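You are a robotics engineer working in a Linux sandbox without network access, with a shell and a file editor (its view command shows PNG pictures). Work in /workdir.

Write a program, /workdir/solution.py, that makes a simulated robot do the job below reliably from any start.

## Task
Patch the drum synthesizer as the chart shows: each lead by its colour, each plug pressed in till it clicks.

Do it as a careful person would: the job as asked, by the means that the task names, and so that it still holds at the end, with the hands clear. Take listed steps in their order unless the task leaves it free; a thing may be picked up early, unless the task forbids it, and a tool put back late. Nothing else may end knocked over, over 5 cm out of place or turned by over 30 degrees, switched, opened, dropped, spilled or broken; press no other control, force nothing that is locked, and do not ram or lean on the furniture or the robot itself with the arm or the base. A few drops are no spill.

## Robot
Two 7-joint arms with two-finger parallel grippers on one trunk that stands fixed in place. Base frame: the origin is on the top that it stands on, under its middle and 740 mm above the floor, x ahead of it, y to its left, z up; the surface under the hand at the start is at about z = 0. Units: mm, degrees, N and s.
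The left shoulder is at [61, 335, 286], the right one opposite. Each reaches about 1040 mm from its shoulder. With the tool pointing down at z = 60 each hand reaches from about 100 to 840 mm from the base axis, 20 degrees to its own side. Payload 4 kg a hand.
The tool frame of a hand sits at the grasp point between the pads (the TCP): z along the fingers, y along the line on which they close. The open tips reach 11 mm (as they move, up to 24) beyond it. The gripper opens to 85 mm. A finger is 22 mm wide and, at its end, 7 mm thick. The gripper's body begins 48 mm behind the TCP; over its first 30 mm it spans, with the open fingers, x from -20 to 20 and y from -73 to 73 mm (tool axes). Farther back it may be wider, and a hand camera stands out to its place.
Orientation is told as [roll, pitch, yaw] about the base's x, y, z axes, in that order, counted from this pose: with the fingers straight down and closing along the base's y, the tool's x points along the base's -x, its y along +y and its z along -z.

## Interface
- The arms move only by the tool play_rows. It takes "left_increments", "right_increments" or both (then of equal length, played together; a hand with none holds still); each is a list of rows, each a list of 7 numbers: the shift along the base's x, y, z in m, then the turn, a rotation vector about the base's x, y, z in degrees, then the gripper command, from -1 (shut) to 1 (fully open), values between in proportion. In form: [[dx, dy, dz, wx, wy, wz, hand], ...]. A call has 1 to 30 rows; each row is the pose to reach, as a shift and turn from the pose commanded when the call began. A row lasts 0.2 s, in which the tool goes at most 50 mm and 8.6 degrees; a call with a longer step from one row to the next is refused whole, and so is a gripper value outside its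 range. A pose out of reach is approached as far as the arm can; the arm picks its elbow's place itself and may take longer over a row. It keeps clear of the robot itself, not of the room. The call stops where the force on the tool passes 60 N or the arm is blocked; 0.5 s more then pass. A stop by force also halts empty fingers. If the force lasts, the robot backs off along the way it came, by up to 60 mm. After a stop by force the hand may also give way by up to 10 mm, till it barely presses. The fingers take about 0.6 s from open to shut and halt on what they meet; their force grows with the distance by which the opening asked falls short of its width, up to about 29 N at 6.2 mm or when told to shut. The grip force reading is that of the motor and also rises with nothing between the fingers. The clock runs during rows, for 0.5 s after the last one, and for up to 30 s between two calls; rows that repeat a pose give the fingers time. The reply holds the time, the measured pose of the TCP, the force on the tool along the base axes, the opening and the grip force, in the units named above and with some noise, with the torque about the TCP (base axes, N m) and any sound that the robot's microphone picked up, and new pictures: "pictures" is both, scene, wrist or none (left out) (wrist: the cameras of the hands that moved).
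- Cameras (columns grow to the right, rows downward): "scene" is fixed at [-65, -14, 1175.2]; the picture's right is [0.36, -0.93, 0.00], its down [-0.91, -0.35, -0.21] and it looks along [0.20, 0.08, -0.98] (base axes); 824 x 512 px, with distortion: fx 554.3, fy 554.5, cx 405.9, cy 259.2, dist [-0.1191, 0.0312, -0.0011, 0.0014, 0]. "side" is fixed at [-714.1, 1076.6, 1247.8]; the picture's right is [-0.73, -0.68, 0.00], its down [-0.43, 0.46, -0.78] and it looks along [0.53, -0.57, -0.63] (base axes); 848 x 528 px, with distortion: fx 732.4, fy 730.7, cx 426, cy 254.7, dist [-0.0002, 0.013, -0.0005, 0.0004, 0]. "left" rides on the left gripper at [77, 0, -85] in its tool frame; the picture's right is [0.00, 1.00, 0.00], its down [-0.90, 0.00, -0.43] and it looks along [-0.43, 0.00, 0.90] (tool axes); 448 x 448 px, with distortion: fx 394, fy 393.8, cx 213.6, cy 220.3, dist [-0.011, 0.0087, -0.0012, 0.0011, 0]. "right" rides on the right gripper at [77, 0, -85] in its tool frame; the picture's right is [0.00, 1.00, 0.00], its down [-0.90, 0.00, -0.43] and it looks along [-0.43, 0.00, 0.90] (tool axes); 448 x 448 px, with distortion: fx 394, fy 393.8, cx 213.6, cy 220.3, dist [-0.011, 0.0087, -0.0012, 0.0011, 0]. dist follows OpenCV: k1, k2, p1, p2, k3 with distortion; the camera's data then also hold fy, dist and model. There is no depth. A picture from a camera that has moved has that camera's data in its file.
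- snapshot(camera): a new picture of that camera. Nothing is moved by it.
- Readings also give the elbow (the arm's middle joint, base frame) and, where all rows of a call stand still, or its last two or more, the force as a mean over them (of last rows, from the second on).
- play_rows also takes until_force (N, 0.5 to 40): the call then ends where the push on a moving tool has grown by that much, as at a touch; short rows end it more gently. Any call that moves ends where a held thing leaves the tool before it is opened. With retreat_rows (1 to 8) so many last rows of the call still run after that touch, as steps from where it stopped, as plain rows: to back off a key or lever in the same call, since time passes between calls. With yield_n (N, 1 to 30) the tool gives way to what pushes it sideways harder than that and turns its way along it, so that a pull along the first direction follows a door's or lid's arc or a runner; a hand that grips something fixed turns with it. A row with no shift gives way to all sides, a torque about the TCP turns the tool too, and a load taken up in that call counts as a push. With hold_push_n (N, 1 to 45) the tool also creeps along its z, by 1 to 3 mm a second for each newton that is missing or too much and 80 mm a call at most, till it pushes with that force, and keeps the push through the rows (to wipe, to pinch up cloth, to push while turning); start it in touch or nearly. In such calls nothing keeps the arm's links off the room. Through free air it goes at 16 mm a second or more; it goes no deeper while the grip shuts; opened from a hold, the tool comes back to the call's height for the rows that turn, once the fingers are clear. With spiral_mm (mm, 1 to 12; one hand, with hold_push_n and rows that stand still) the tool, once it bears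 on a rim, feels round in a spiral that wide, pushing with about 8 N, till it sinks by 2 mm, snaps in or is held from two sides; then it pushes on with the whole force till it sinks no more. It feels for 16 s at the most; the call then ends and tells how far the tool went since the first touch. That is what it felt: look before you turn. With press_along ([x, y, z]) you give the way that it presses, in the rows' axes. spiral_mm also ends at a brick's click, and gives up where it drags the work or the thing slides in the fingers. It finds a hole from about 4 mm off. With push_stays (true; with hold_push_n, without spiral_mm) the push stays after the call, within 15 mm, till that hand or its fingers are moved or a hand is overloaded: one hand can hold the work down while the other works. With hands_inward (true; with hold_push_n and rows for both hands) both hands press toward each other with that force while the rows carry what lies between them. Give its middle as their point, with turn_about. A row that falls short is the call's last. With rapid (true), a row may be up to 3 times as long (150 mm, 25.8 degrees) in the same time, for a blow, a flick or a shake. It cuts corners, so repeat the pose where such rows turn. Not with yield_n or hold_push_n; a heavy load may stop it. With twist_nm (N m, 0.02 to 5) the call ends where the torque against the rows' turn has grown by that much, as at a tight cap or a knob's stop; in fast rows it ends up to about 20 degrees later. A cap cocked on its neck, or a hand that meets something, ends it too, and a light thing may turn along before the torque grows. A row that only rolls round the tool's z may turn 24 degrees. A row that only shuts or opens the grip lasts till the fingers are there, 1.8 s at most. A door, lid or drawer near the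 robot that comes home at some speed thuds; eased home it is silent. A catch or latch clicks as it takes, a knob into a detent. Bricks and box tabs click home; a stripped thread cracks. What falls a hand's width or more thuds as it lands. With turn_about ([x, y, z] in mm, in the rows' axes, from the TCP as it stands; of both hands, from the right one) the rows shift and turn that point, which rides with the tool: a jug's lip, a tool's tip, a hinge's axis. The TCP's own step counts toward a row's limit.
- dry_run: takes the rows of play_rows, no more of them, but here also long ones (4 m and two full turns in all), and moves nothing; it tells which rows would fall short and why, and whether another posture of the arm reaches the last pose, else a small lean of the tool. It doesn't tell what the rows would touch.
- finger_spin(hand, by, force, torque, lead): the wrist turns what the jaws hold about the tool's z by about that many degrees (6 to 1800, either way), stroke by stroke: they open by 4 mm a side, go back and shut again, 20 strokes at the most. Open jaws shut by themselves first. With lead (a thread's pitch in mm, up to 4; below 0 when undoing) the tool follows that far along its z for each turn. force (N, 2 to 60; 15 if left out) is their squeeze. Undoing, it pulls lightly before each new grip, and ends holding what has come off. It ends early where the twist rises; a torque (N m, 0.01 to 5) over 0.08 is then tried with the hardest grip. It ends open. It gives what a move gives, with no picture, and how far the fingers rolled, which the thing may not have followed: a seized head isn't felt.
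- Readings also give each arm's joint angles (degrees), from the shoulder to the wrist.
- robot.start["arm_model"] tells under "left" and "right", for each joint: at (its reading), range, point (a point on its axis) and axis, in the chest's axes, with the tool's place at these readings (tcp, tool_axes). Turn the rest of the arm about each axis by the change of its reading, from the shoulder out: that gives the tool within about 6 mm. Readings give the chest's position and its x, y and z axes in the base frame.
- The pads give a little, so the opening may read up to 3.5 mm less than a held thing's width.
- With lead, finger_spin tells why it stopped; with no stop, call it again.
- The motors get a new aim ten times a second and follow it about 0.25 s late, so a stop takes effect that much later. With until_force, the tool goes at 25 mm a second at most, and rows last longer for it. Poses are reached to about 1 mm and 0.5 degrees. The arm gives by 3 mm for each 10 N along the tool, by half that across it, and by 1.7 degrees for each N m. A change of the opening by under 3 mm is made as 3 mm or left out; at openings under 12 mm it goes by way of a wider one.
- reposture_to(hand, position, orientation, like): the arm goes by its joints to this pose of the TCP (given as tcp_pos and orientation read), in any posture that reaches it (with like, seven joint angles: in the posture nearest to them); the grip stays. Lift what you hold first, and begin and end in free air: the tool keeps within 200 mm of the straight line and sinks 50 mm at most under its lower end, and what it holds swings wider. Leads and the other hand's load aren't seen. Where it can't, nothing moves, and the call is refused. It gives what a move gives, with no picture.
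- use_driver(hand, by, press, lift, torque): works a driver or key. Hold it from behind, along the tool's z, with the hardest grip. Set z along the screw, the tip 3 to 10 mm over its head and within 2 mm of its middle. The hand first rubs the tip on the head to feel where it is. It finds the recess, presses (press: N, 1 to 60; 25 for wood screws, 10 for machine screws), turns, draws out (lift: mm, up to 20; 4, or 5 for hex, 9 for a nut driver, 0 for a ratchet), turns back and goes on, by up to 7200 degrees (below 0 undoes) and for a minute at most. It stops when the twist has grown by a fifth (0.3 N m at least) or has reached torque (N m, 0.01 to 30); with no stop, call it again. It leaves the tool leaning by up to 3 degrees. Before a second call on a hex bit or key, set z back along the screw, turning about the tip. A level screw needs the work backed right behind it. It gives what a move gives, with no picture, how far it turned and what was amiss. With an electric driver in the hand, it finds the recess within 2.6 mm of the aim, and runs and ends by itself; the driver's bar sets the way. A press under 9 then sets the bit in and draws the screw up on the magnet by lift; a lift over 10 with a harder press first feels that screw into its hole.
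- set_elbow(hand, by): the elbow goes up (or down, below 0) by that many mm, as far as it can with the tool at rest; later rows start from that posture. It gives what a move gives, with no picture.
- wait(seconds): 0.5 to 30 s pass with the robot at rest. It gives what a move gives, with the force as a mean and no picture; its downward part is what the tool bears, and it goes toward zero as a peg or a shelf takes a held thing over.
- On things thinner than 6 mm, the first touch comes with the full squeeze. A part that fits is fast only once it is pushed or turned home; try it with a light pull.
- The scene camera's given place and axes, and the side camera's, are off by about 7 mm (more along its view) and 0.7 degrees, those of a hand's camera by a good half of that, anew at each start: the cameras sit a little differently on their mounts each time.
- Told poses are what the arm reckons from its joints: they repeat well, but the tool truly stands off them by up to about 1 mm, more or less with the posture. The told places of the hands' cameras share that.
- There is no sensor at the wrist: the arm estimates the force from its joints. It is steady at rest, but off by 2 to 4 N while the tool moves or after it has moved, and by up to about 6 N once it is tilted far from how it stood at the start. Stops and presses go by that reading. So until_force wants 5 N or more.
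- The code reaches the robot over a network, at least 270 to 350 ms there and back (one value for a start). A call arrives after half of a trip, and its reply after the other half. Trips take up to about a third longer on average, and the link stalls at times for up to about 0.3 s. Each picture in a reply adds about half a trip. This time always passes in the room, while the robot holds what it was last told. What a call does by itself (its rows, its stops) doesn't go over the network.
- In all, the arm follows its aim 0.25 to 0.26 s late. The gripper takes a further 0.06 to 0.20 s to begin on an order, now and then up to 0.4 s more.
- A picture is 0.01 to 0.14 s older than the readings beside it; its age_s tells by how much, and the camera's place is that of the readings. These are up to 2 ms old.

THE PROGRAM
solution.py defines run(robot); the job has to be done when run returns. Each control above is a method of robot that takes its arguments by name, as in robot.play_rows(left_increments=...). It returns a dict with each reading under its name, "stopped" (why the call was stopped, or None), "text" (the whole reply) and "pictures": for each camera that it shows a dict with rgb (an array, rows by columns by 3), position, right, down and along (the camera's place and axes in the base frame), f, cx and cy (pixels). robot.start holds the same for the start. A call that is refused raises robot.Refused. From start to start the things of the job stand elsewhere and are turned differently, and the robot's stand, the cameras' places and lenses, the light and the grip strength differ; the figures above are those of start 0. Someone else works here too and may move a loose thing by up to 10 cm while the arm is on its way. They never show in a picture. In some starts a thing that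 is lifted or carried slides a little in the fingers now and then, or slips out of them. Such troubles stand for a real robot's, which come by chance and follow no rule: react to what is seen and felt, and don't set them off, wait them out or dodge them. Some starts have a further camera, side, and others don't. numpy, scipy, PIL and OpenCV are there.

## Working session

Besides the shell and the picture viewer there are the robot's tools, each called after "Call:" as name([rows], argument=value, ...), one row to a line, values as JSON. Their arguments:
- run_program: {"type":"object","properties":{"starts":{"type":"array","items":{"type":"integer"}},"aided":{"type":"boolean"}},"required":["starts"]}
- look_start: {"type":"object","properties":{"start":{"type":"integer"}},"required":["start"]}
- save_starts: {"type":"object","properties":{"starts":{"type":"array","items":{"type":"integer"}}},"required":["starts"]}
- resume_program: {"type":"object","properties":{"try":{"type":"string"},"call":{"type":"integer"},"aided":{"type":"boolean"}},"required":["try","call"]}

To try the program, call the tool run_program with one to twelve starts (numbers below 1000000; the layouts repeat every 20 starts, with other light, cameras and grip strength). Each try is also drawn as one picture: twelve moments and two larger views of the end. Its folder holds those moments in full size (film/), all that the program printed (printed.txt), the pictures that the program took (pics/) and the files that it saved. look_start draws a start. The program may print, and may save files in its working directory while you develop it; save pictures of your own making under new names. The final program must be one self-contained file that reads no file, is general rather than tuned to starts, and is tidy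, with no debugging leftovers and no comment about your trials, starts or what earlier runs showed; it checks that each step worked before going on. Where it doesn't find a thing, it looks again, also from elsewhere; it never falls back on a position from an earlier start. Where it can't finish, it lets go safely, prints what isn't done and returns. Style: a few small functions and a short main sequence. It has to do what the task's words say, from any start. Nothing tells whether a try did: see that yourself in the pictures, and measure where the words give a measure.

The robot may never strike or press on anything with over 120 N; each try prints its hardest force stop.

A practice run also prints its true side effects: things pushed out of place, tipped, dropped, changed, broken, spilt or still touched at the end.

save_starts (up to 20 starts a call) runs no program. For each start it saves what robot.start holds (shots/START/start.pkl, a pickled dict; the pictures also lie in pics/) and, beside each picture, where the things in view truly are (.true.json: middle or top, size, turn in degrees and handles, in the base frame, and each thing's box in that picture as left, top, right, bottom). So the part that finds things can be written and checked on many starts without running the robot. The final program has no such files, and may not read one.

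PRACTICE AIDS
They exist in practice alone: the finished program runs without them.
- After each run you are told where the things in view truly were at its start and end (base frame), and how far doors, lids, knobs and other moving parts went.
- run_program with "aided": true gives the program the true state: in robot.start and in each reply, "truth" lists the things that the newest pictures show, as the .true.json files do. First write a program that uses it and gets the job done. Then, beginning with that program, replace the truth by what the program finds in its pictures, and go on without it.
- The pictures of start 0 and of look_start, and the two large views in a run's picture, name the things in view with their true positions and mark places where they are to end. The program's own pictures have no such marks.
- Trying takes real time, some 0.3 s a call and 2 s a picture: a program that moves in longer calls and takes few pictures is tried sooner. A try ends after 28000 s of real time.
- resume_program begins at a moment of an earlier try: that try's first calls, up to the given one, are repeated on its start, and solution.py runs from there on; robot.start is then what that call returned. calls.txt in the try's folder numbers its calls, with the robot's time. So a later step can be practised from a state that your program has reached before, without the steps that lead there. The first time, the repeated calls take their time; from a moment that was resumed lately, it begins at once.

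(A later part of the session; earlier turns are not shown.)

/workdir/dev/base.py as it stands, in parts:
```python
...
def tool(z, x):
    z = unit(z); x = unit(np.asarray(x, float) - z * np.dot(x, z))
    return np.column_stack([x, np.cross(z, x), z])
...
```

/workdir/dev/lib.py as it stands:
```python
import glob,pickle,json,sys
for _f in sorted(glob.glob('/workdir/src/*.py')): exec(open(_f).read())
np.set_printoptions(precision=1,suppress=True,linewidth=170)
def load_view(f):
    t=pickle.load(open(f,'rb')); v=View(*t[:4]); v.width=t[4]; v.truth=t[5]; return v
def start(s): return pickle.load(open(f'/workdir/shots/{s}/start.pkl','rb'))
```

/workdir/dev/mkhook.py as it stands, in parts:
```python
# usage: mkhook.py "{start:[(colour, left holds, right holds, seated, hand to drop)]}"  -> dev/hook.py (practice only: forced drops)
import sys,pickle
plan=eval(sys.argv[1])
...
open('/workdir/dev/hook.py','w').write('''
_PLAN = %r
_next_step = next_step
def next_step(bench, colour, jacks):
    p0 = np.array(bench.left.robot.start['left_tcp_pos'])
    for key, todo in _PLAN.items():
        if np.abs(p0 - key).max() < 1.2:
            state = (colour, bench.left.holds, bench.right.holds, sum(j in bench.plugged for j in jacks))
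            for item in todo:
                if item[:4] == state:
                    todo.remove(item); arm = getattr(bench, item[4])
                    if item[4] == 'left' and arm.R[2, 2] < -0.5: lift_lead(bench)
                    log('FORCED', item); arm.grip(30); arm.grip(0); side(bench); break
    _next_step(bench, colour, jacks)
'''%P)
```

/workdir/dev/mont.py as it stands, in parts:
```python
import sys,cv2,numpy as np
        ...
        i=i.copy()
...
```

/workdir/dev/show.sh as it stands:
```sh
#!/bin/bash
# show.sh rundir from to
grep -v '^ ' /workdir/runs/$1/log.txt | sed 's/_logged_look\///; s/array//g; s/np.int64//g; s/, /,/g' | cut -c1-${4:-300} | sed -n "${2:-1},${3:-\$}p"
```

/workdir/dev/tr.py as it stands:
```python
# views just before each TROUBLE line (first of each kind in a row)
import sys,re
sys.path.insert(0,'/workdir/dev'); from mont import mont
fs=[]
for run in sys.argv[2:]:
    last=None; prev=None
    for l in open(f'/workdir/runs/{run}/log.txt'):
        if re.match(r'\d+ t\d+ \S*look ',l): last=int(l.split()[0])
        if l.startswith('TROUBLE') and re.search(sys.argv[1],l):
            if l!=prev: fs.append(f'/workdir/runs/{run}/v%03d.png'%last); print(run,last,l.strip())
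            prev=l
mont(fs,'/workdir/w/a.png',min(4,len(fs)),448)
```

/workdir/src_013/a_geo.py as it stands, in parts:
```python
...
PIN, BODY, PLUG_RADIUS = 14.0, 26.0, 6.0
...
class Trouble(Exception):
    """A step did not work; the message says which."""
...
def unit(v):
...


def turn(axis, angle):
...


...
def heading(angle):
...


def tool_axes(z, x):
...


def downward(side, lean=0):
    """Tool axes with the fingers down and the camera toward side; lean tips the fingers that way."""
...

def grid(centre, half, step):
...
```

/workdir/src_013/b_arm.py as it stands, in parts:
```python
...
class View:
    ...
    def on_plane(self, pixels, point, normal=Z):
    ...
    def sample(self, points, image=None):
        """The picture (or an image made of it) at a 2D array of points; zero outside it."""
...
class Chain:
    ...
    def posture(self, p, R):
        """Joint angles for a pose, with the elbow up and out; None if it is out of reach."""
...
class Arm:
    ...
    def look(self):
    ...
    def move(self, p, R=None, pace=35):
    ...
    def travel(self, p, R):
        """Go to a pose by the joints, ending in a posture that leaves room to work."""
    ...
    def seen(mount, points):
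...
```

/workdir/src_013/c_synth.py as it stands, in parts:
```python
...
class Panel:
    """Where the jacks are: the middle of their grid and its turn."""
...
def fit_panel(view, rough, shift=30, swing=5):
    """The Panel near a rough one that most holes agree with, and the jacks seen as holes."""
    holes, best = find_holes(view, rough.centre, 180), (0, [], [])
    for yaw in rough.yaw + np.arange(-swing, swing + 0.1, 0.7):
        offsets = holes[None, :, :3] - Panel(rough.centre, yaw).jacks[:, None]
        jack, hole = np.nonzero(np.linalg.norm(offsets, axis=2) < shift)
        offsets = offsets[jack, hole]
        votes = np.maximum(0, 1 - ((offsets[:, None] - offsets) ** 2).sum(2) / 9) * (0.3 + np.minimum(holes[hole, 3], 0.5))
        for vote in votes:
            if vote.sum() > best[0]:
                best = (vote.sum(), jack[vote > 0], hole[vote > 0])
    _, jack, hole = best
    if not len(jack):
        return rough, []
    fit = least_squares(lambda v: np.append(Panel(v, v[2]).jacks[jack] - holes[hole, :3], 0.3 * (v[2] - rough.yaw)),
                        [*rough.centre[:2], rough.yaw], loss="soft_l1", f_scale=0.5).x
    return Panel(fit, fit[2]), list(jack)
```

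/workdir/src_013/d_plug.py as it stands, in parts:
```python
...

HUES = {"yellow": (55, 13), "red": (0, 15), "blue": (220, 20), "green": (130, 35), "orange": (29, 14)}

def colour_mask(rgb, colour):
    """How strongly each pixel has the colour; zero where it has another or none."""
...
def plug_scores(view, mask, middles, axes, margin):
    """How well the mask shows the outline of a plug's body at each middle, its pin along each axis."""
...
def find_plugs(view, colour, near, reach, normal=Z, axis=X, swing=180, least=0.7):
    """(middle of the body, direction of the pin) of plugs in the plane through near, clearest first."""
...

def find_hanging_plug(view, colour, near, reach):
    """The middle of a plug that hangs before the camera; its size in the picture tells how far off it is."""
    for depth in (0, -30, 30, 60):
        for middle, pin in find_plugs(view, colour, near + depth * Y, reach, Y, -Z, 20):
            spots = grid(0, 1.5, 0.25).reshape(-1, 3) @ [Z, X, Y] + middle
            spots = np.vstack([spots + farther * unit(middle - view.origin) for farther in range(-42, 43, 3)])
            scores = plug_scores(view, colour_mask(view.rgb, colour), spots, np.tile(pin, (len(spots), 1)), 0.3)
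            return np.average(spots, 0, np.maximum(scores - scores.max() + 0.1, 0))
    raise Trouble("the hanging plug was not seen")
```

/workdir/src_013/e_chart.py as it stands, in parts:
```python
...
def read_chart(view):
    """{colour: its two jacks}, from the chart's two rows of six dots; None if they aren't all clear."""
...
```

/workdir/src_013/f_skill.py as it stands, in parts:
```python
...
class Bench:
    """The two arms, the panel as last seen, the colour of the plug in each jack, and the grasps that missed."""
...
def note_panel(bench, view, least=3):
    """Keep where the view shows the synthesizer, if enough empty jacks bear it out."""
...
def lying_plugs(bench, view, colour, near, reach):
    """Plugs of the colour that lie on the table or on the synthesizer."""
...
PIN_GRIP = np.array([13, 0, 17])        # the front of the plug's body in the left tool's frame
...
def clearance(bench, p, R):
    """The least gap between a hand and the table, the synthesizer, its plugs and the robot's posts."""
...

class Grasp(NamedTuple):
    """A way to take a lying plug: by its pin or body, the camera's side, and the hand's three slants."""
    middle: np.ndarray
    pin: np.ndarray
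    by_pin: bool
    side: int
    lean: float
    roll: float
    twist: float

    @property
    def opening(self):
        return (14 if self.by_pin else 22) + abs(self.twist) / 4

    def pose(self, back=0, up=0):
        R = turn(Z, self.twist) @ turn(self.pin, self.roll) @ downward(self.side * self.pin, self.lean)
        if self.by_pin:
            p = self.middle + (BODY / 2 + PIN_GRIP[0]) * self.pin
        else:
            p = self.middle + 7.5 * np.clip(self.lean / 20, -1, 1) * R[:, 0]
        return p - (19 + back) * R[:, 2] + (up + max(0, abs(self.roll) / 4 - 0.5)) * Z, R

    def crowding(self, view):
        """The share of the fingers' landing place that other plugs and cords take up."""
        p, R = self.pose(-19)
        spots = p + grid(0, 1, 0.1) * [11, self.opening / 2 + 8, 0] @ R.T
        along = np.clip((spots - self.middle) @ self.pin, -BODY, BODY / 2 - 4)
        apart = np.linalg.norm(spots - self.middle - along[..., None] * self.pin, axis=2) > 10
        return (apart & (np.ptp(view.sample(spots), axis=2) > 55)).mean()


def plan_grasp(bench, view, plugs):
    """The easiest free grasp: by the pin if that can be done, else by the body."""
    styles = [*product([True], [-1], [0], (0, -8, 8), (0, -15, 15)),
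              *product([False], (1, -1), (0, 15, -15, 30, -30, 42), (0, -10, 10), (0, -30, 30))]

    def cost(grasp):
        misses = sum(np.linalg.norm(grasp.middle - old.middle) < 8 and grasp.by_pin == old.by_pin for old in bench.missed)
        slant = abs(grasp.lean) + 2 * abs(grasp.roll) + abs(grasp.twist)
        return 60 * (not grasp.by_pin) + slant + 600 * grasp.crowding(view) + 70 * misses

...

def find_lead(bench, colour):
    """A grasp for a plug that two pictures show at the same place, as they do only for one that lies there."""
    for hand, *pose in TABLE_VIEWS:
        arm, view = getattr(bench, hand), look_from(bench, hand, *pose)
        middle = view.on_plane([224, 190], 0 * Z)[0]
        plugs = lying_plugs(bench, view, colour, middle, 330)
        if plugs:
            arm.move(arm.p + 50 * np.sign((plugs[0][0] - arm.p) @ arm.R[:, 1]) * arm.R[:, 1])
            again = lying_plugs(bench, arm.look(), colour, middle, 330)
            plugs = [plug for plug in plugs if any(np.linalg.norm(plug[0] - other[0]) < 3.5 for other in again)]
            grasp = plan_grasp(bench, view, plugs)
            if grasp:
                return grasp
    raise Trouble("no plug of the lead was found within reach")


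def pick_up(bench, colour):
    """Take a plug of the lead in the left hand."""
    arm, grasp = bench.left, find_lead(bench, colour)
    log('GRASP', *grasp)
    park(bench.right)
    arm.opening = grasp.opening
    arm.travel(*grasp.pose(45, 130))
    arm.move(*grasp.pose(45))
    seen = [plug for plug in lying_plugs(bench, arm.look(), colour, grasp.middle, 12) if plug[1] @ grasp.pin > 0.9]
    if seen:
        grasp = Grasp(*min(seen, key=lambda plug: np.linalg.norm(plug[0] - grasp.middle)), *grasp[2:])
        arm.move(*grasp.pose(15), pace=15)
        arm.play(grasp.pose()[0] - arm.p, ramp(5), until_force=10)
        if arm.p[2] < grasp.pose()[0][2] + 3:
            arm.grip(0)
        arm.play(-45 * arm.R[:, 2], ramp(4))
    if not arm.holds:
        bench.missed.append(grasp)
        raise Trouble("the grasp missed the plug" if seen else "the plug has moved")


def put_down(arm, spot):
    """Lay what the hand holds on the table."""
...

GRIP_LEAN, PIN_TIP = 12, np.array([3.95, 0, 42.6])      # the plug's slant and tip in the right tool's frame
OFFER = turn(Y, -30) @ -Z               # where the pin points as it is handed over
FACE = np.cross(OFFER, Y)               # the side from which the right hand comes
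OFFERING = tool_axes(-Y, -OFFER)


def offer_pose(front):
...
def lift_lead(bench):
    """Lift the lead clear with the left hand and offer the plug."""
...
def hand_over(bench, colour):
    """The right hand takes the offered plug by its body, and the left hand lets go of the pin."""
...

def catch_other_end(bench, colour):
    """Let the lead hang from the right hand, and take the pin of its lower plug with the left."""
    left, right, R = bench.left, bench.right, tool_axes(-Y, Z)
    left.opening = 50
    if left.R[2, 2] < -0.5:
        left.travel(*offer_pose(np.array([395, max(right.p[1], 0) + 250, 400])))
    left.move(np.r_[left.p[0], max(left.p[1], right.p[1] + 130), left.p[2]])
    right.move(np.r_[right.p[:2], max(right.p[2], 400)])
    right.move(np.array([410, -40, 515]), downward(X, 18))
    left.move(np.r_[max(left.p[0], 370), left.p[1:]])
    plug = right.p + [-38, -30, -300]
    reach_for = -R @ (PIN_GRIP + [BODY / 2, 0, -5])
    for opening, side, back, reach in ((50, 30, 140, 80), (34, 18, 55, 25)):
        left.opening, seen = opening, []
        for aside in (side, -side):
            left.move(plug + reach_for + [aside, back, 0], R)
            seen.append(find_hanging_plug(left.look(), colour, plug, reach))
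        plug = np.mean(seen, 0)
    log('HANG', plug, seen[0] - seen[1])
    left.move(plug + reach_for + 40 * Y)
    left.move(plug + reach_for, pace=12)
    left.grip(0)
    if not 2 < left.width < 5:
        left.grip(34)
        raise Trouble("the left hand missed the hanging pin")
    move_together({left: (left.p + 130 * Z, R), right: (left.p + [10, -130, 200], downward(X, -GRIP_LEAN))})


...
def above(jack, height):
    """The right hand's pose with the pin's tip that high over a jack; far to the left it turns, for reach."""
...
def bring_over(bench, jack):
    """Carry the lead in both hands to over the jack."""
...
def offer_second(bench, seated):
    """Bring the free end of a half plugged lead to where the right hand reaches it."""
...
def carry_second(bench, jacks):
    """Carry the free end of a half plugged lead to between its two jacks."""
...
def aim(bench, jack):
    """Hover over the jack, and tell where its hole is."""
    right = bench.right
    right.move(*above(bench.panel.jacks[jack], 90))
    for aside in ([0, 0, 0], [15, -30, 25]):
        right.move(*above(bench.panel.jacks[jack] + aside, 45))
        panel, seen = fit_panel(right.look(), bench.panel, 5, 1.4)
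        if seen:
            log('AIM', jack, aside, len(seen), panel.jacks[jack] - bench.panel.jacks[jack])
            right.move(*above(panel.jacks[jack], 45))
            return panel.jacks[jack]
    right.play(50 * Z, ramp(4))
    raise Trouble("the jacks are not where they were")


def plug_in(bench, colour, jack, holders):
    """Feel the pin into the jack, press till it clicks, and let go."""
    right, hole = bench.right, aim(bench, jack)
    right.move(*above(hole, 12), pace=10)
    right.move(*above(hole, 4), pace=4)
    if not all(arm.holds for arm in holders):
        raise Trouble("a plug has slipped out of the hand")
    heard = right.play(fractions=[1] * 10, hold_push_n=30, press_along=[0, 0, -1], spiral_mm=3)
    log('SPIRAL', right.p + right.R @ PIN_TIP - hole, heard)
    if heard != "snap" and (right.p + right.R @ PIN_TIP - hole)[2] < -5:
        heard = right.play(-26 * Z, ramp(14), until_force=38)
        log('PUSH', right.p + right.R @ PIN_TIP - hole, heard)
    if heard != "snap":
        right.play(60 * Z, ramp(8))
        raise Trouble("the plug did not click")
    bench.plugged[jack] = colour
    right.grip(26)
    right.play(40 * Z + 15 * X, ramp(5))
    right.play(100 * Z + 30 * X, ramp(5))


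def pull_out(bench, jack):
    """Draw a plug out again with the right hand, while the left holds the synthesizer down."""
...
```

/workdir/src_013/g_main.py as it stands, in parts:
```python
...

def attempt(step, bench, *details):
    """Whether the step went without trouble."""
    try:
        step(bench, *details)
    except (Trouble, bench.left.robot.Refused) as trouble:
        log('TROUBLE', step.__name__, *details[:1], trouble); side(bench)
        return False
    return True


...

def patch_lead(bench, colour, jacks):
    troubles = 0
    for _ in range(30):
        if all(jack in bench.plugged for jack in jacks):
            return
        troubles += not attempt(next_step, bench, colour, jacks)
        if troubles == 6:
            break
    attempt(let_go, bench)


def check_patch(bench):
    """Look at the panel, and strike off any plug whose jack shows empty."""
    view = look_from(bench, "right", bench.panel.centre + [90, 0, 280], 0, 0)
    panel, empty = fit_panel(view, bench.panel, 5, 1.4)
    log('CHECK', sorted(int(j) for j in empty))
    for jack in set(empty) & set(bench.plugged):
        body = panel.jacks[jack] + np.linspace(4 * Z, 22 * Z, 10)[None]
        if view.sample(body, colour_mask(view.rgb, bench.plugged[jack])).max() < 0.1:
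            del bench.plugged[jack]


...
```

View /workdir/w/a.png

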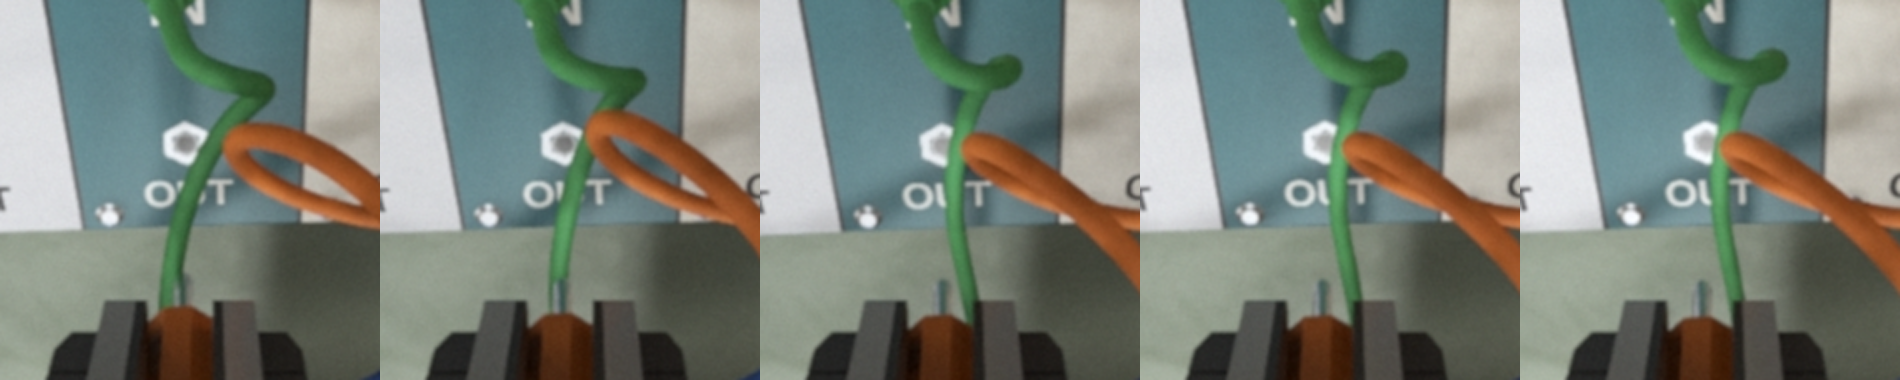

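```bash
cd /workdir
grep -n "^GRASP" runs/013_start10/log.txt | sed -n '3,16p' | cut -c1-90; dev/show.sh 013_start10 | sed -n '/^26[89] /,/^276 /p' | sed 's/next_step\///g' | cut -c1-170 | head -9; python3 dev/tr.py 'missed' 013_start10; python3 dev/mont.py 4 448 runs/013_start10/v{265,272,289,323}.png 2>/dev/null || ls runs/013_start10/v2[6-9]*.png runs/013_start10/v3[0-6]*.png
```

```text
207:GRASP [279.5, 357.1, 6.0] [0.1, -1.0, 0.0] True -1 0 -8 0
301:GRASP [257.8, 342.0, 6.0] [-0.7, -0.7, 0.0] False 1 15 0 0
320:GRASP [246.6, 358.0, 6.0] [-0.9, -0.4, 0.0] False 1 15 0 -30
339:GRASP [257.4, 342.3, 6.0] [-0.7, -0.7, 0.0] False 1 15 0 0
358:GRASP [245.8, 357.8, 6.0] [-0.9, -0.4, 0.0] False 1 15 0 0
377:GRASP [256.5, 342.1, 6.0] [-0.7, -0.7, 0.0] False 1 15 0 0
396:GRASP [245.8, 357.9, 6.0] [-0.9, -0.4, 0.0] False 1 15 0 0
413:GRASP [235.7, -208.6, 6.0] [-0.0, 1.0, 0.0] True -1 0 0 0
511:GRASP [257.8, 342.2, 6.0] [-0.6, -0.8, 0.0] False 1 15 0 0
530:GRASP [244.7, 357.6, 6.0] [-0.9, -0.4, 0.0] False 1 15 0 0
549:GRASP [259.3, 341.4, 6.0] [-0.6, -0.8, 0.0] False 1 15 0 0
568:GRASP [245.0, 358.7, 6.0] [-0.9, -0.4, 0.0] False 1 15 0 0
590:GRASP [286.2, 432.0, 6.0] [-0.6, -0.8, 0.0] True -1 0 -8 15
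609:GRASP [268.3, 387.0, 6.0] [-0.8, -0.6, 0.0] False 1 15 0 0
268 t568 look_from/look l p[340.0,429.7,330.4] F[1,-3,-1] w85.1 q[-48,-1,-27,103,0,78,21]
269 t570 pick_up/find_lead/move l p[339.5,380.1,329.9] F[-2,-2,0] w85.1 q[-43,-3,-31,105,-1,78,13]
270 t572 find_lead/look l p[339.5,380.4,329.8] F[-2,-2,0] w85.1 q[-43,-3,-31,105,-2,78,13]
GRASP [257.8,342.0,6.0] [-0.7,-0.7,0.0] False 1 15 0 0
271 t579 pick_up/travel l p[265.1,350.2,199.0] F[-1,-4,0] w85.1 q[-82,22,-80,125,11,62,126]
272 t581 pick_up/move l p[265.2,350.2,69.8] F[-1,-3,0] w21.6 q[-55,36,-53,136,32,36,109]
273 t582 pick_up/look l p[265.1,350.2,69.7] F[-1,-3,0] w21.6 q[-55,36,-53,136,33,36,109]
274 t584 pick_up/move l p[262.4,347.6,39.9] F[-2,-3,0] w21.6 q[-49,40,-45,138,39,29,104]
275 t585 pick_up l p[262.3,346.3,37.8] F[-1,-2,1] w21.6 q[-48,40,-44,139,40,28,103] stopped in row 4 (left hand): the force on the tool changed by as much as was asked; t
013_start10 273 TROUBLE next_step green the grasp missed the plug
runs/013_start10/v266.png
runs/013_start10/v268.png
runs/013_start10/v270.png
runs/013_start10/v273.png
runs/013_start10/v283.png
runs/013_start10/v285.png
runs/013_start10/v287.png
runs/013_start10/v290.png
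runs/013_start10/v300.png
runs/013_start10/v302.png
runs/013_start10/v304.png
runs/013_start10/v307.png
runs/013_start10/v317.png
runs/013_start10/v319.png
runs/013_start10/v321.png
runs/013_start10/v324.png
runs/013_start10/v334.png
runs/013_start10/v336.png
runs/013_start10/v338.png
runs/013_start10/v341.png
runs/013_start10/v351.png
runs/013_start10/v353.png
runs/013_start10/v355.png
runs/013_start10/v358.png
runs/013_start10/v368.png
```

```bash
cd /workdir && python3 dev/mont.py 4 448 runs/013_start10/v{270,273,290,307}.png; grep -E "^(275|292|309|326|343) " runs/013_start10/log.txt | cut -c1-110; python3 - <<'EOF'
exec(open('/workdir/dev/lib.py').read())
for n in (270,273,290):
    v=load_view('/workdir/runs/013_start10/v%d.pkl'%n); print([(t['name'][:7],t['centre'],t.get('tilt')) for t in v.truth if 'green' in t['name']])
EOF
```

```text
275 t585 next_step/next_step/pick_up l p[262.3, 346.3, 37.8] F[-1, -2, 1] w21.6 q[-48, 40, -44, 139, 40, 28, 1
292 t631 next_step/next_step/pick_up l p[250.3, 358.7, 37.1] F[0, -2, 1] w29.7 q[-41, 44, -52, 138, 53, 43, 13
309 t676 next_step/next_step/pick_up l p[261.7, 347.6, 37.8] F[-2, -2, 0] w21.6 q[-50, 41, -45, 139, 40, 29, 1
326 t721 next_step/next_step/pick_up l p[250.4, 359.6, 37.8] F[-3, -5, 2] w22.8 q[-48, 42, -48, 138, 45, 36, 1
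343 t766 next_step/next_step/pick_up l p[260.3, 347.3, 37.9] F[-1, -3, 0] w21.6 q[-49, 40, -45, 139, 40, 29, 1
[('green p', [333.0, 404.0, 5.0], None), ('green p', [256.0, 341.0, 8.0], 97), ('green p', [244.0, 358.0, 6.0], 89)]
[('green p', [333.0, 404.0, 5.0], None), ('green p', [256.0, 341.0, 8.0], 97), ('green p', [244.0, 358.0, 6.0], 89)]
[('green p', [333.0, 404.0, 5.0], None), ('green p', [256.0, 341.0, 8.0], 98), ('green p', [244.0, 357.0, 6.0], 90)]
```

View /workdir/w/a.png

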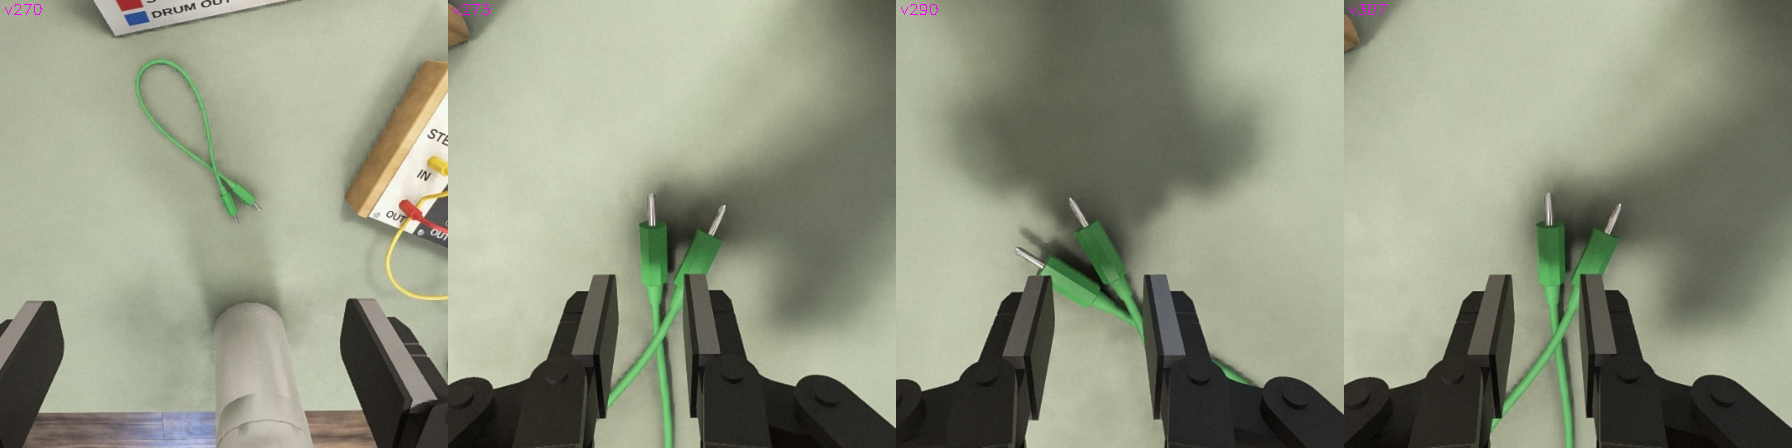

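```bash
cd /workdir && python3 dev/tr.py 'hanging' 013_start14 013_start15; python3 - <<'EOF'
exec(open('/workdir/dev/lib.py').read())
import re
for run,lo,hi,col in (('013_start14',615,642,'yellow'),('013_start15',365,392,'green'),('013_start15',620,637,'red'),('013_start15',685,698,'green')):
  for f in sorted(glob.glob(f'/workdir/runs/{run}/v*.pkl')):
    n=int(f[-7:-4])
    if lo<=n<=hi:
        v=load_view(f); print(run[-2:],n,v.tcp.round(),[(t['centre'],t.get('tilt')) for t in v.truth if col+' patch plug' in t['name']])
EOF
```

```text
013_start14 630 TROUBLE next_step yellow the hanging plug was not seen
013_start15 380 TROUBLE next_step green the hanging plug was not seen
013_start15 629 TROUBLE next_step red the hanging plug was not seen
013_start15 697 TROUBLE next_step green the hanging plug was not seen
14 626 [401.  83. 189.] [([368.0, -74.0, 238.0], 47), ([413.0, -40.0, 498.0], 30)]
14 628 [341.  82. 189.] [([368.0, -74.0, 238.0], 47), ([413.0, -40.0, 498.0], 30)]
14 630 [386.  -7. 216.] [([368.0, -74.0, 238.0], 47), ([413.0, -40.0, 498.0], 30)]
14 637 [402.  81. 189.] [([368.0, -74.0, 238.0], 47), ([414.0, -41.0, 498.0], 30)]
14 639 [342.  82. 190.] [([368.0, -74.0, 238.0], 47), ([414.0, -41.0, 498.0], 30)]
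14 641 [387.  -7. 215.] [([368.0, -74.0, 238.0], 47), ([414.0, -41.0, 498.0], 30)]
15 376 [401.  82. 189.] [([381.0, -86.0, 228.0], 37), ([413.0, -40.0, 497.0], 30)]
15 378 [341.  81. 189.] [([385.0, -79.0, 227.0], 36), ([413.0, -40.0, 497.0], 30)]
15 380 [401. -16. 202.] [([383.0, -85.0, 227.0], 37), ([413.0, -40.0, 497.0], 30)]
15 387 [402.  82. 189.] [([392.0, -82.0, 227.0], 38), ([414.0, -39.0, 497.0], 30)]
15 389 [343.  82. 190.] [([389.0, -85.0, 228.0], 38), ([414.0, -39.0, 497.0], 30)]
15 391 [408. -27. 202.] [([391.0, -84.0, 228.0], 38), ([414.0, -39.0, 497.0], 30)]
15 629 [402.  83. 189.] [([367.0, -56.0, 251.0], 68), ([414.0, -39.0, 498.0], 30)]
15 636 [402.  83. 189.] [([367.0, -56.0, 251.0], 68), ([414.0, -39.0, 498.0], 30)]
15 693 [403.  81. 189.] [([415.0, -40.0, 497.0], 30), ([361.0, -45.0, 252.0], 52)]
15 695 [342.  81. 189.] [([415.0, -40.0, 497.0], 30), ([361.0, -45.0, 252.0], 52)]
15 697 [378.  16. 228.] [([415.0, -40.0, 497.0], 30), ([361.0, -45.0, 252.0], 52)]
```

View /workdir/w/a.png

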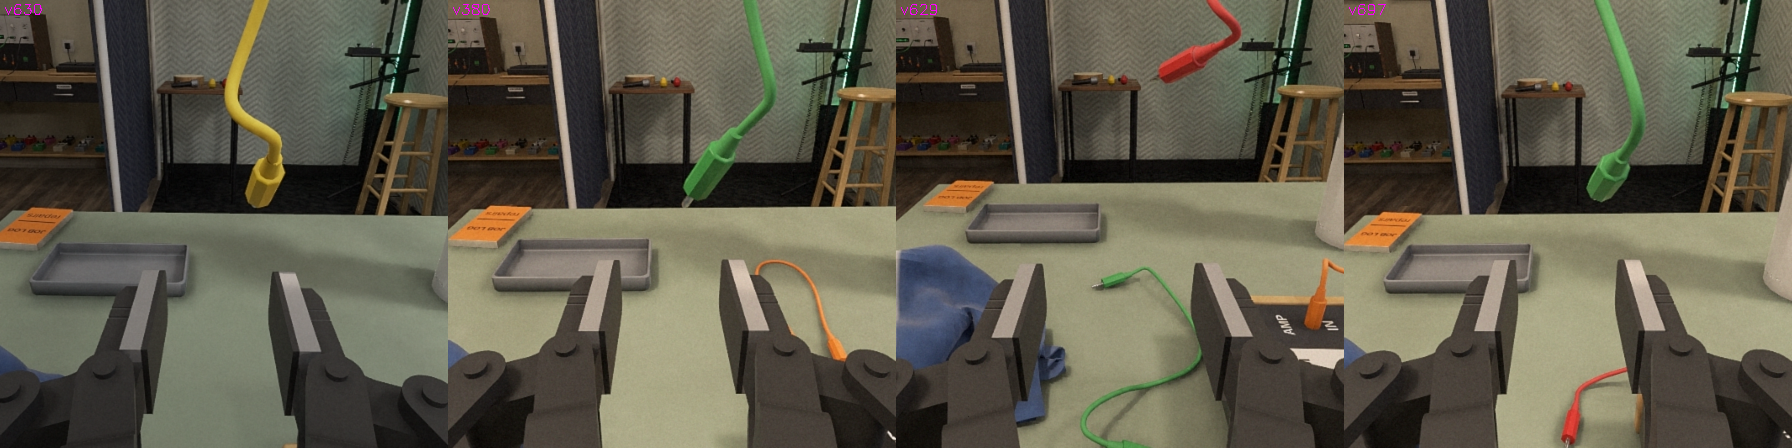

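```bash
cd /workdir
cat > dev/ed.py <<'EOF'
def sub(f,a,b,n=1):
    f='/workdir/src/'+f; s=open(f).read(); assert a in s,(f,a); open(f,'w').write(s.replace(a,b,n))
def between(f,a,b,new):
    f='/workdir/src/'+f; s=open(f).read(); i=s.index(a); j=s.index(b,i); open(f,'w').write(s[:i]+new+s[j:])
EOF
python3 - <<'EOF'
exec(open('/workdir/dev/ed.py').read())
F='f_skill.py'
sub('d_plug.py','{"yellow": (55, 13), "red": (0, 15), "blue": (220, 20), "green": (130, 35), "orange": (29, 14)}','{"yellow": (52, 18), "red": (-2, 15), "blue": (220, 20), "green": (128, 37), "orange": (23, 12)}')
between('d_plug.py','def find_hanging_plug','    raise Trouble("the hanging','''def find_hanging_plug(view, colour, near, reach):
    """(middle, pin) of a plug that hangs before the camera; its size in the picture tells how far off it is."""
    for depth in (0, -30, 30, 60):
        for middle, pin in find_plugs(view, colour, near + depth * Y, reach, Y, -Z, 70):
            spots = grid(0, 1.5, 0.25).reshape(-1, 3) @ [Z, X, Y] + middle
            spots = np.vstack([spots + farther * unit(middle - view.origin) for farther in range(-42, 43, 3)])
            scores = plug_scores(view, colour_mask(view.rgb, colour), spots, np.tile(pin, (len(spots), 1)), 0.3)
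            return np.average(spots, 0, np.maximum(scores - scores.max() + 0.1, 0)), pin
''')
between('c_synth.py','    fit = least_squares(lambda v: np.append','    return Panel(fit','''
    def misfit(v):
        return np.append(Panel(v, v[2]).jacks[jack] - holes[hole, :3], (v[2] - rough.yaw) / (swing + 0.1))

    fit = least_squares(misfit, [*rough.centre[:2], rough.yaw], loss="soft_l1", f_scale=0.5).x
''')
sub('c_synth.py','rough.yaw + np.arange(-swing, swing + 0.1, 0.7)','rough.yaw + np.linspace(-swing, swing, 3 * swing + 1)')
sub(F,'bench.panel, 5, 1.4)','bench.panel, 5, 0)')
sub('g_main.py','bench.panel, 5, 1.4)','bench.panel, 5, 0)')
sub(F,'np.array([3.95, 0, 42.6])','np.array([4.4, 0, 44.8])')
between(F,'class Grasp','def find_lead','''class Grasp(NamedTuple):
    """A way to take a lying plug: how far ahead of its middle, the camera's side, and the hand's three slants."""
    middle: np.ndarray
    pin: np.ndarray
    ahead: float
    side: int
    lean: float
    roll: float
    twist: float

    @property
    def fit_to_offer(self):
        return (self.ahead, self.side, self.lean) == (26, -1, 0)

    @property
    def opening(self):
        return (14 if self.ahead > 20 else 20) + abs(self.twist) / 3.5

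    def pose(self, back=0, up=0):
        R = turn(Z, self.twist) @ turn(self.pin, self.roll) @ downward(self.side * self.pin, self.lean)
        p = self.middle + self.ahead * self.pin + 7.5 * np.clip(self.lean / 20, -1, 1) * R[:, 0]
        return p - (19 + back) * R[:, 2] + (up + max(0, abs(self.roll) / 4 - 0.5)) * Z, R

    def crowding(self, view):
        """The share of the fingers' landing place that other plugs and cords take up."""
        p, R = self.pose(-19)
        spots = p + grid(0, 1, 0.1) * [11, self.opening / 2 + 8, 0] @ R.T
        along = np.clip((spots - self.middle) @ self.pin, -2 * BODY, BODY / 2 - 4)
        apart = np.linalg.norm(spots - self.middle - along[..., None] * self.pin, axis=2) > 10
        return (apart & (np.ptp(view.sample(spots), axis=2) > 60)).mean()


def plan_grasp(bench, view, plugs):
    """The easiest free grasp: one fit to offer if that can be done, else one by which to move the plug."""
    styles = [*product([26], (1, -1), [0], (0, -8, 8), (0, -15, 15)),
              *product([22], [1], (15, 30), (0, -8, 8), [0]), *product([22], [-1], (-15, -30), (0, -8, 8), [0]),
              *product((0, 10, -22), (1, -1), (0, 15, -15, 30, -30, 42), (0, -10, 10), (0, -30, 30))]

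    def cost(grasp):
        misses = sum(np.linalg.norm(grasp.middle - old.middle) < 8 and grasp.ahead == old.ahead for old in bench.missed)
        slant = abs(grasp.lean) + 2 * abs(grasp.roll) + abs(grasp.twist)
        return slant + 600 * grasp.crowding(view) + 70 * misses + (0 if grasp.fit_to_offer else 60 + abs(grasp.ahead))

    for grasp in sorted((Grasp(*plug, *style) for plug in plugs for style in styles), key=cost):
        poses = (grasp.pose(), grasp.pose(45), grasp.pose(45, 130))
        if all(clearance(bench, *pose) > 0 and bench.left.chain.posture(*pose) is not None for pose in poses):
            return grasp
    return None


''')
sub(F,'''    """Take a plug of the lead in the left hand."""''','''    """Take a plug of the lead by its pin in the left hand, or else move it to where that can be done."""''')
sub(F,'''        if arm.p[2] < grasp.pose()[0][2] + 3:''','''        if arm.p[2] < grasp.pose()[0][2] + 4.5:''')
sub(F,'''        raise Trouble("the grasp missed the plug" if seen else "the plug has moved")
''','''        raise Trouble("the grasp missed the plug" if seen else "the plug has moved")
    if not grasp.fit_to_offer or arm.width > 5:
        put_down(arm, (335, 440) if arm.p[1] > 150 else (360, -170))
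''')
between(F,'def catch_other_end','    left.grip(0)\n    if not 2','''def hang_lead(bench, spin):
    """Let the lead hang from the right hand, turned by spin, with the left hand level beside it."""
    left, right = bench.left, bench.right
    left.opening, level = 50, left.R[2, 2] > -0.5
    if level:
        left.move(np.r_[left.p[0], max(left.p[1], right.p[1] + 130), left.p[2]])
    right.move(np.r_[right.p[:2], max(right.p[2], 400)])
    right.move(HANGING + turn(Z, spin) @ [38, 30, 300], downward(heading(spin), 18))
    if not level:
        left.travel(np.array([390, 300, 390]), downward(-Y))
        left.move(*offer_pose(np.array([395, 150, 350])))
    left.move(np.r_[max(left.p[0], 370), left.p[1:]])


def catch_other_end(bench, colour):
    """Take the pin of the hanging plug with the left hand."""
    left, right, level = bench.left, bench.right, tool_axes(-Y, Z)
    middle, grip = HANGING, PIN_GRIP + [BODY / 2, 0, -5]
    for opening, side, back, reach in ((50, 30, 140, 80), (34, 18, 55, 25)):
        left.opening, seen = opening, []
        for aside in (side, -side):
            left.move(middle - level @ grip + [aside, back, 0], level)
            seen.append(find_hanging_plug(left.look(), colour, middle, reach))
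        middle, pin = np.mean(seen, 0)
    log('HANG', middle, 100 * pin, seen[0][0] - seen[1][0])
    R = tool_axes(-Y, -pin)
    left.move(middle - R @ grip + 40 * Y, R)
    left.move(middle - R @ grip, pace=12)
''')
sub(F,'''        left.grip(34)
        raise Trouble("the left hand missed''','''        left.grip(34)
        left.move(left.p + 50 * Y)
        raise Trouble("the left hand missed''')
sub(F,'{left: (left.p + 130 * Z, R), right: (left.p + [10, -130, 200], downward(X, -GRIP_LEAN))}','{left: (HANGING + 110 * Z, level), right: (HANGING + [10, -120, 175], downward(X, -GRIP_LEAN))}')
sub(F,'OFFERING = tool_axes(-Y, -OFFER)\n','OFFERING = tool_axes(-Y, -OFFER)\nHANGING = np.array([372, -70, 215])     # about where the lower plug of a hanging lead is\n')
between(F,'def plug_in','    if not all(arm.holds','''def plug_in(bench, colour, jack, holders, sweep):
    """Feel the pin into the jack, press till it clicks, and let go. A sweep first brushes cords aside."""
    right, hole = bench.right, aim(bench, jack)
    across = sweep * bench.panel.R[:, 1]
    for aside, height, pace in ((24, 45, 20), (24, 12, 10), (24, 4, 4), (-16, 4, 8), (0, 4, 8)) if sweep else ():
        right.move(*above(hole + aside * across, height), pace)
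    if not sweep:
        right.move(*above(hole, 12), pace=10)
        right.move(*above(hole, 4), pace=4)
''')
sub(F,'hold_push_n=30, press_along=[0, 0, -1], spiral_mm=3','hold_push_n=25, press_along=[0, 0, -1], spiral_mm=3')
G='g_main.py'
between(G,'def next_step','def attempt','''def next_step(bench, colour, jacks, retry):
    """Do what the lead needs next, going by what the hands hold; a retry does it a little differently."""
    left, right = bench.left, bench.right
    seated = [jack for jack in jacks if jack in bench.plugged]
    jack, sweep = max(set(jacks) - set(seated)), retry and (-1) ** retry
    if right.holds and seated:
        carry_second(bench, jacks)
        plug_in(bench, colour, jack, [right], sweep)
    elif right.holds and left.holds:
        bring_over(bench, jack)
        plug_in(bench, colour, jack, [left, right], sweep)
    elif right.holds:
        hang_lead(bench, (0, 0, 45, -45, 85, -85, 20, -20)[retry])
        catch_other_end(bench, colour)
    elif left.holds and seated:
        offer_second(bench, seated[0])
        hand_over(bench, colour)
    elif left.holds:
        lift_lead(bench)
        hand_over(bench, colour)
    elif seated:
        pull_out(bench, seated[0])
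    else:
        pick_up(bench, colour)


''')
between(G,'def patch_lead','def check_patch','''def patch_lead(bench, colour, jacks):
    retry = 0
    for _ in range(40):
        if all(jack in bench.plugged for jack in jacks):
            return
        retry = 0 if attempt(next_step, bench, colour, jacks, retry) else retry + 1
        if retry == 8:
            break
    attempt(let_go, bench)


''')
EOF
sed -i 's/def next_step(bench, colour, jacks):/def next_step(bench, colour, jacks, retry):/; s/    _next_step(bench, colour, jacks)/    _next_step(bench, colour, jacks, retry)/' dev/mkhook.py
cat > dev/t12.py <<'EOF'
exec(open('/workdir/dev/lib.py').read())
import time,re
log=lambda *a:0
class R: pass
for f in sorted(glob.glob('/workdir/runs/013_start8/v*.pkl'))[-6:]: print(read_chart(load_view(f)) is not None,end=' ')
for run in sorted(glob.glob('/workdir/runs/01[023]_start*')): print(int(read_chart(load_view(run+'/v012.pkl'))==dict(yellow=[0,5],red=[1,8],blue=[2,9],green=[3,6],orange=[7,10])),end='')
r=R(); r.start=start(10); b=Bench(r)
v=load_view(sorted(glob.glob('/workdir/runs/013_start10/v*.pkl'))[7]); print(note_panel(b,v,5),b.panel.centre)
v=load_view('/workdir/runs/013_start10/v268.pkl')
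for k in range(4):
    t0=time.time(); g=plan_grasp(b,v,lying_plugs(b,v,'green',v.on_plane([224,190],0*Z)[0],330)); print(g[0],g[2:],round(g.crowding(v),2),round(time.time()-t0,1)); b.missed.append(g)
for run,n,col in (('14',626,'yellow'),('14',630,'yellow'),('15',376,'green'),('15',380,'green'),('15',629,'red'),('15',693,'green'),('15',697,'green')):
    v=load_view(f'/workdir/runs/013_start{run}/v{n}.pkl')
    c=[t['centre'] for t in v.truth if col+' patch plug' in t['name'] and t['centre'][2]<300][0]
    try: m,p=find_hanging_plug(v,col,HANGING,80); print(n,m-c,p)
    except Trouble: print(n,'none')
EOF
python3 dev/t12.py
```

```text
True False True False True True 111101111111111True [231.6  51.3  50. ]
[257.8 342.    6. ] (10, 1, 15, 0, 0) 0.0 0.7
[246.7 357.9   6. ] (10, 1, 15, 0, 0) 0.0 0.6
[257.8 342.    6. ] (0, 1, 15, 0, 0) 0.05 0.7
[246.7 357.9   6. ] (0, 1, 15, 0, 0) 0.05 0.8
626 [-0.5  0.8  4.1] [ 0.2  0.  -1. ]
630 none
376 [-2.2 -8.5 -1.4] [ 0.5  0.  -0.9]
380 [1.2 1.2 1.6] [ 0.6  0.  -0.8]
629 [-2.2 -7.3 -0.4] [ 0.9  0.  -0.4]
693 [-2.  -9.6  0.7] [ 0.4  0.  -0.9]
697 [ -3.7 -21.2  -3.5] [ 0.6  0.  -0.8]
```

```bash
cd /workdir && ls && wc -l src/* && cat dev/t12.py && cat dev/build.sh
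```

```text
__pycache__
dev
pics
runs
shots
solution.py
src
src_013
start0
w
   65 src/a_geo.py
  168 src/b_arm.py
   73 src/c_synth.py
   76 src/d_plug.py
   36 src/e_chart.py
  406 src/f_skill.py
   89 src/g_main.py
  913 total
exec(open('/workdir/dev/lib.py').read())
import time,re
log=lambda *a:0
class R: pass
for f in sorted(glob.glob('/workdir/runs/013_start8/v*.pkl'))[-6:]: print(read_chart(load_view(f)) is not None,end=' ')
for run in sorted(glob.glob('/workdir/runs/01[023]_start*')): print(int(read_chart(load_view(run+'/v012.pkl'))==dict(yellow=[0,5],red=[1,8],blue=[2,9],green=[3,6],orange=[7,10])),end='')
r=R(); r.start=start(10); b=Bench(r)
v=load_view(sorted(glob.glob('/workdir/runs/013_start10/v*.pkl'))[7]); print(note_panel(b,v,5),b.panel.centre)
v=load_view('/workdir/runs/013_start10/v268.pkl')
for k in range(4):
    t0=time.time(); g=plan_grasp(b,v,lying_plugs(b,v,'green',v.on_plane([224,190],0*Z)[0],330)); print(g[0],g[2:],round(g.crowding(v),2),round(time.time()-t0,1)); b.missed.append(g)
for run,n,col in (('14',626,'yellow'),('14',630,'yellow'),('15',376,'green'),('15',380,'green'),('15',629,'red'),('15',693,'green'),('15',697,'green')):
    v=load_view(f'/workdir/runs/013_start{run}/v{n}.pkl')
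    c=[t['centre'] for t in v.truth if col+' patch plug' in t['name'] and t['centre'][2]<300][0]
    try: m,p=find_hanging_plug(v,col,HANGING,80); print(n,m-c,p)
    except Trouble: print(n,'none')
#!/bin/bash
# usage: build.sh [final | extra files]
cd /workdir
if [ "$1" = final ]; then cat src/*.py > solution.py; else cat src/*.py "$@" dev/log.py > solution.py; fi
python3 -m py_compile solution.py
```

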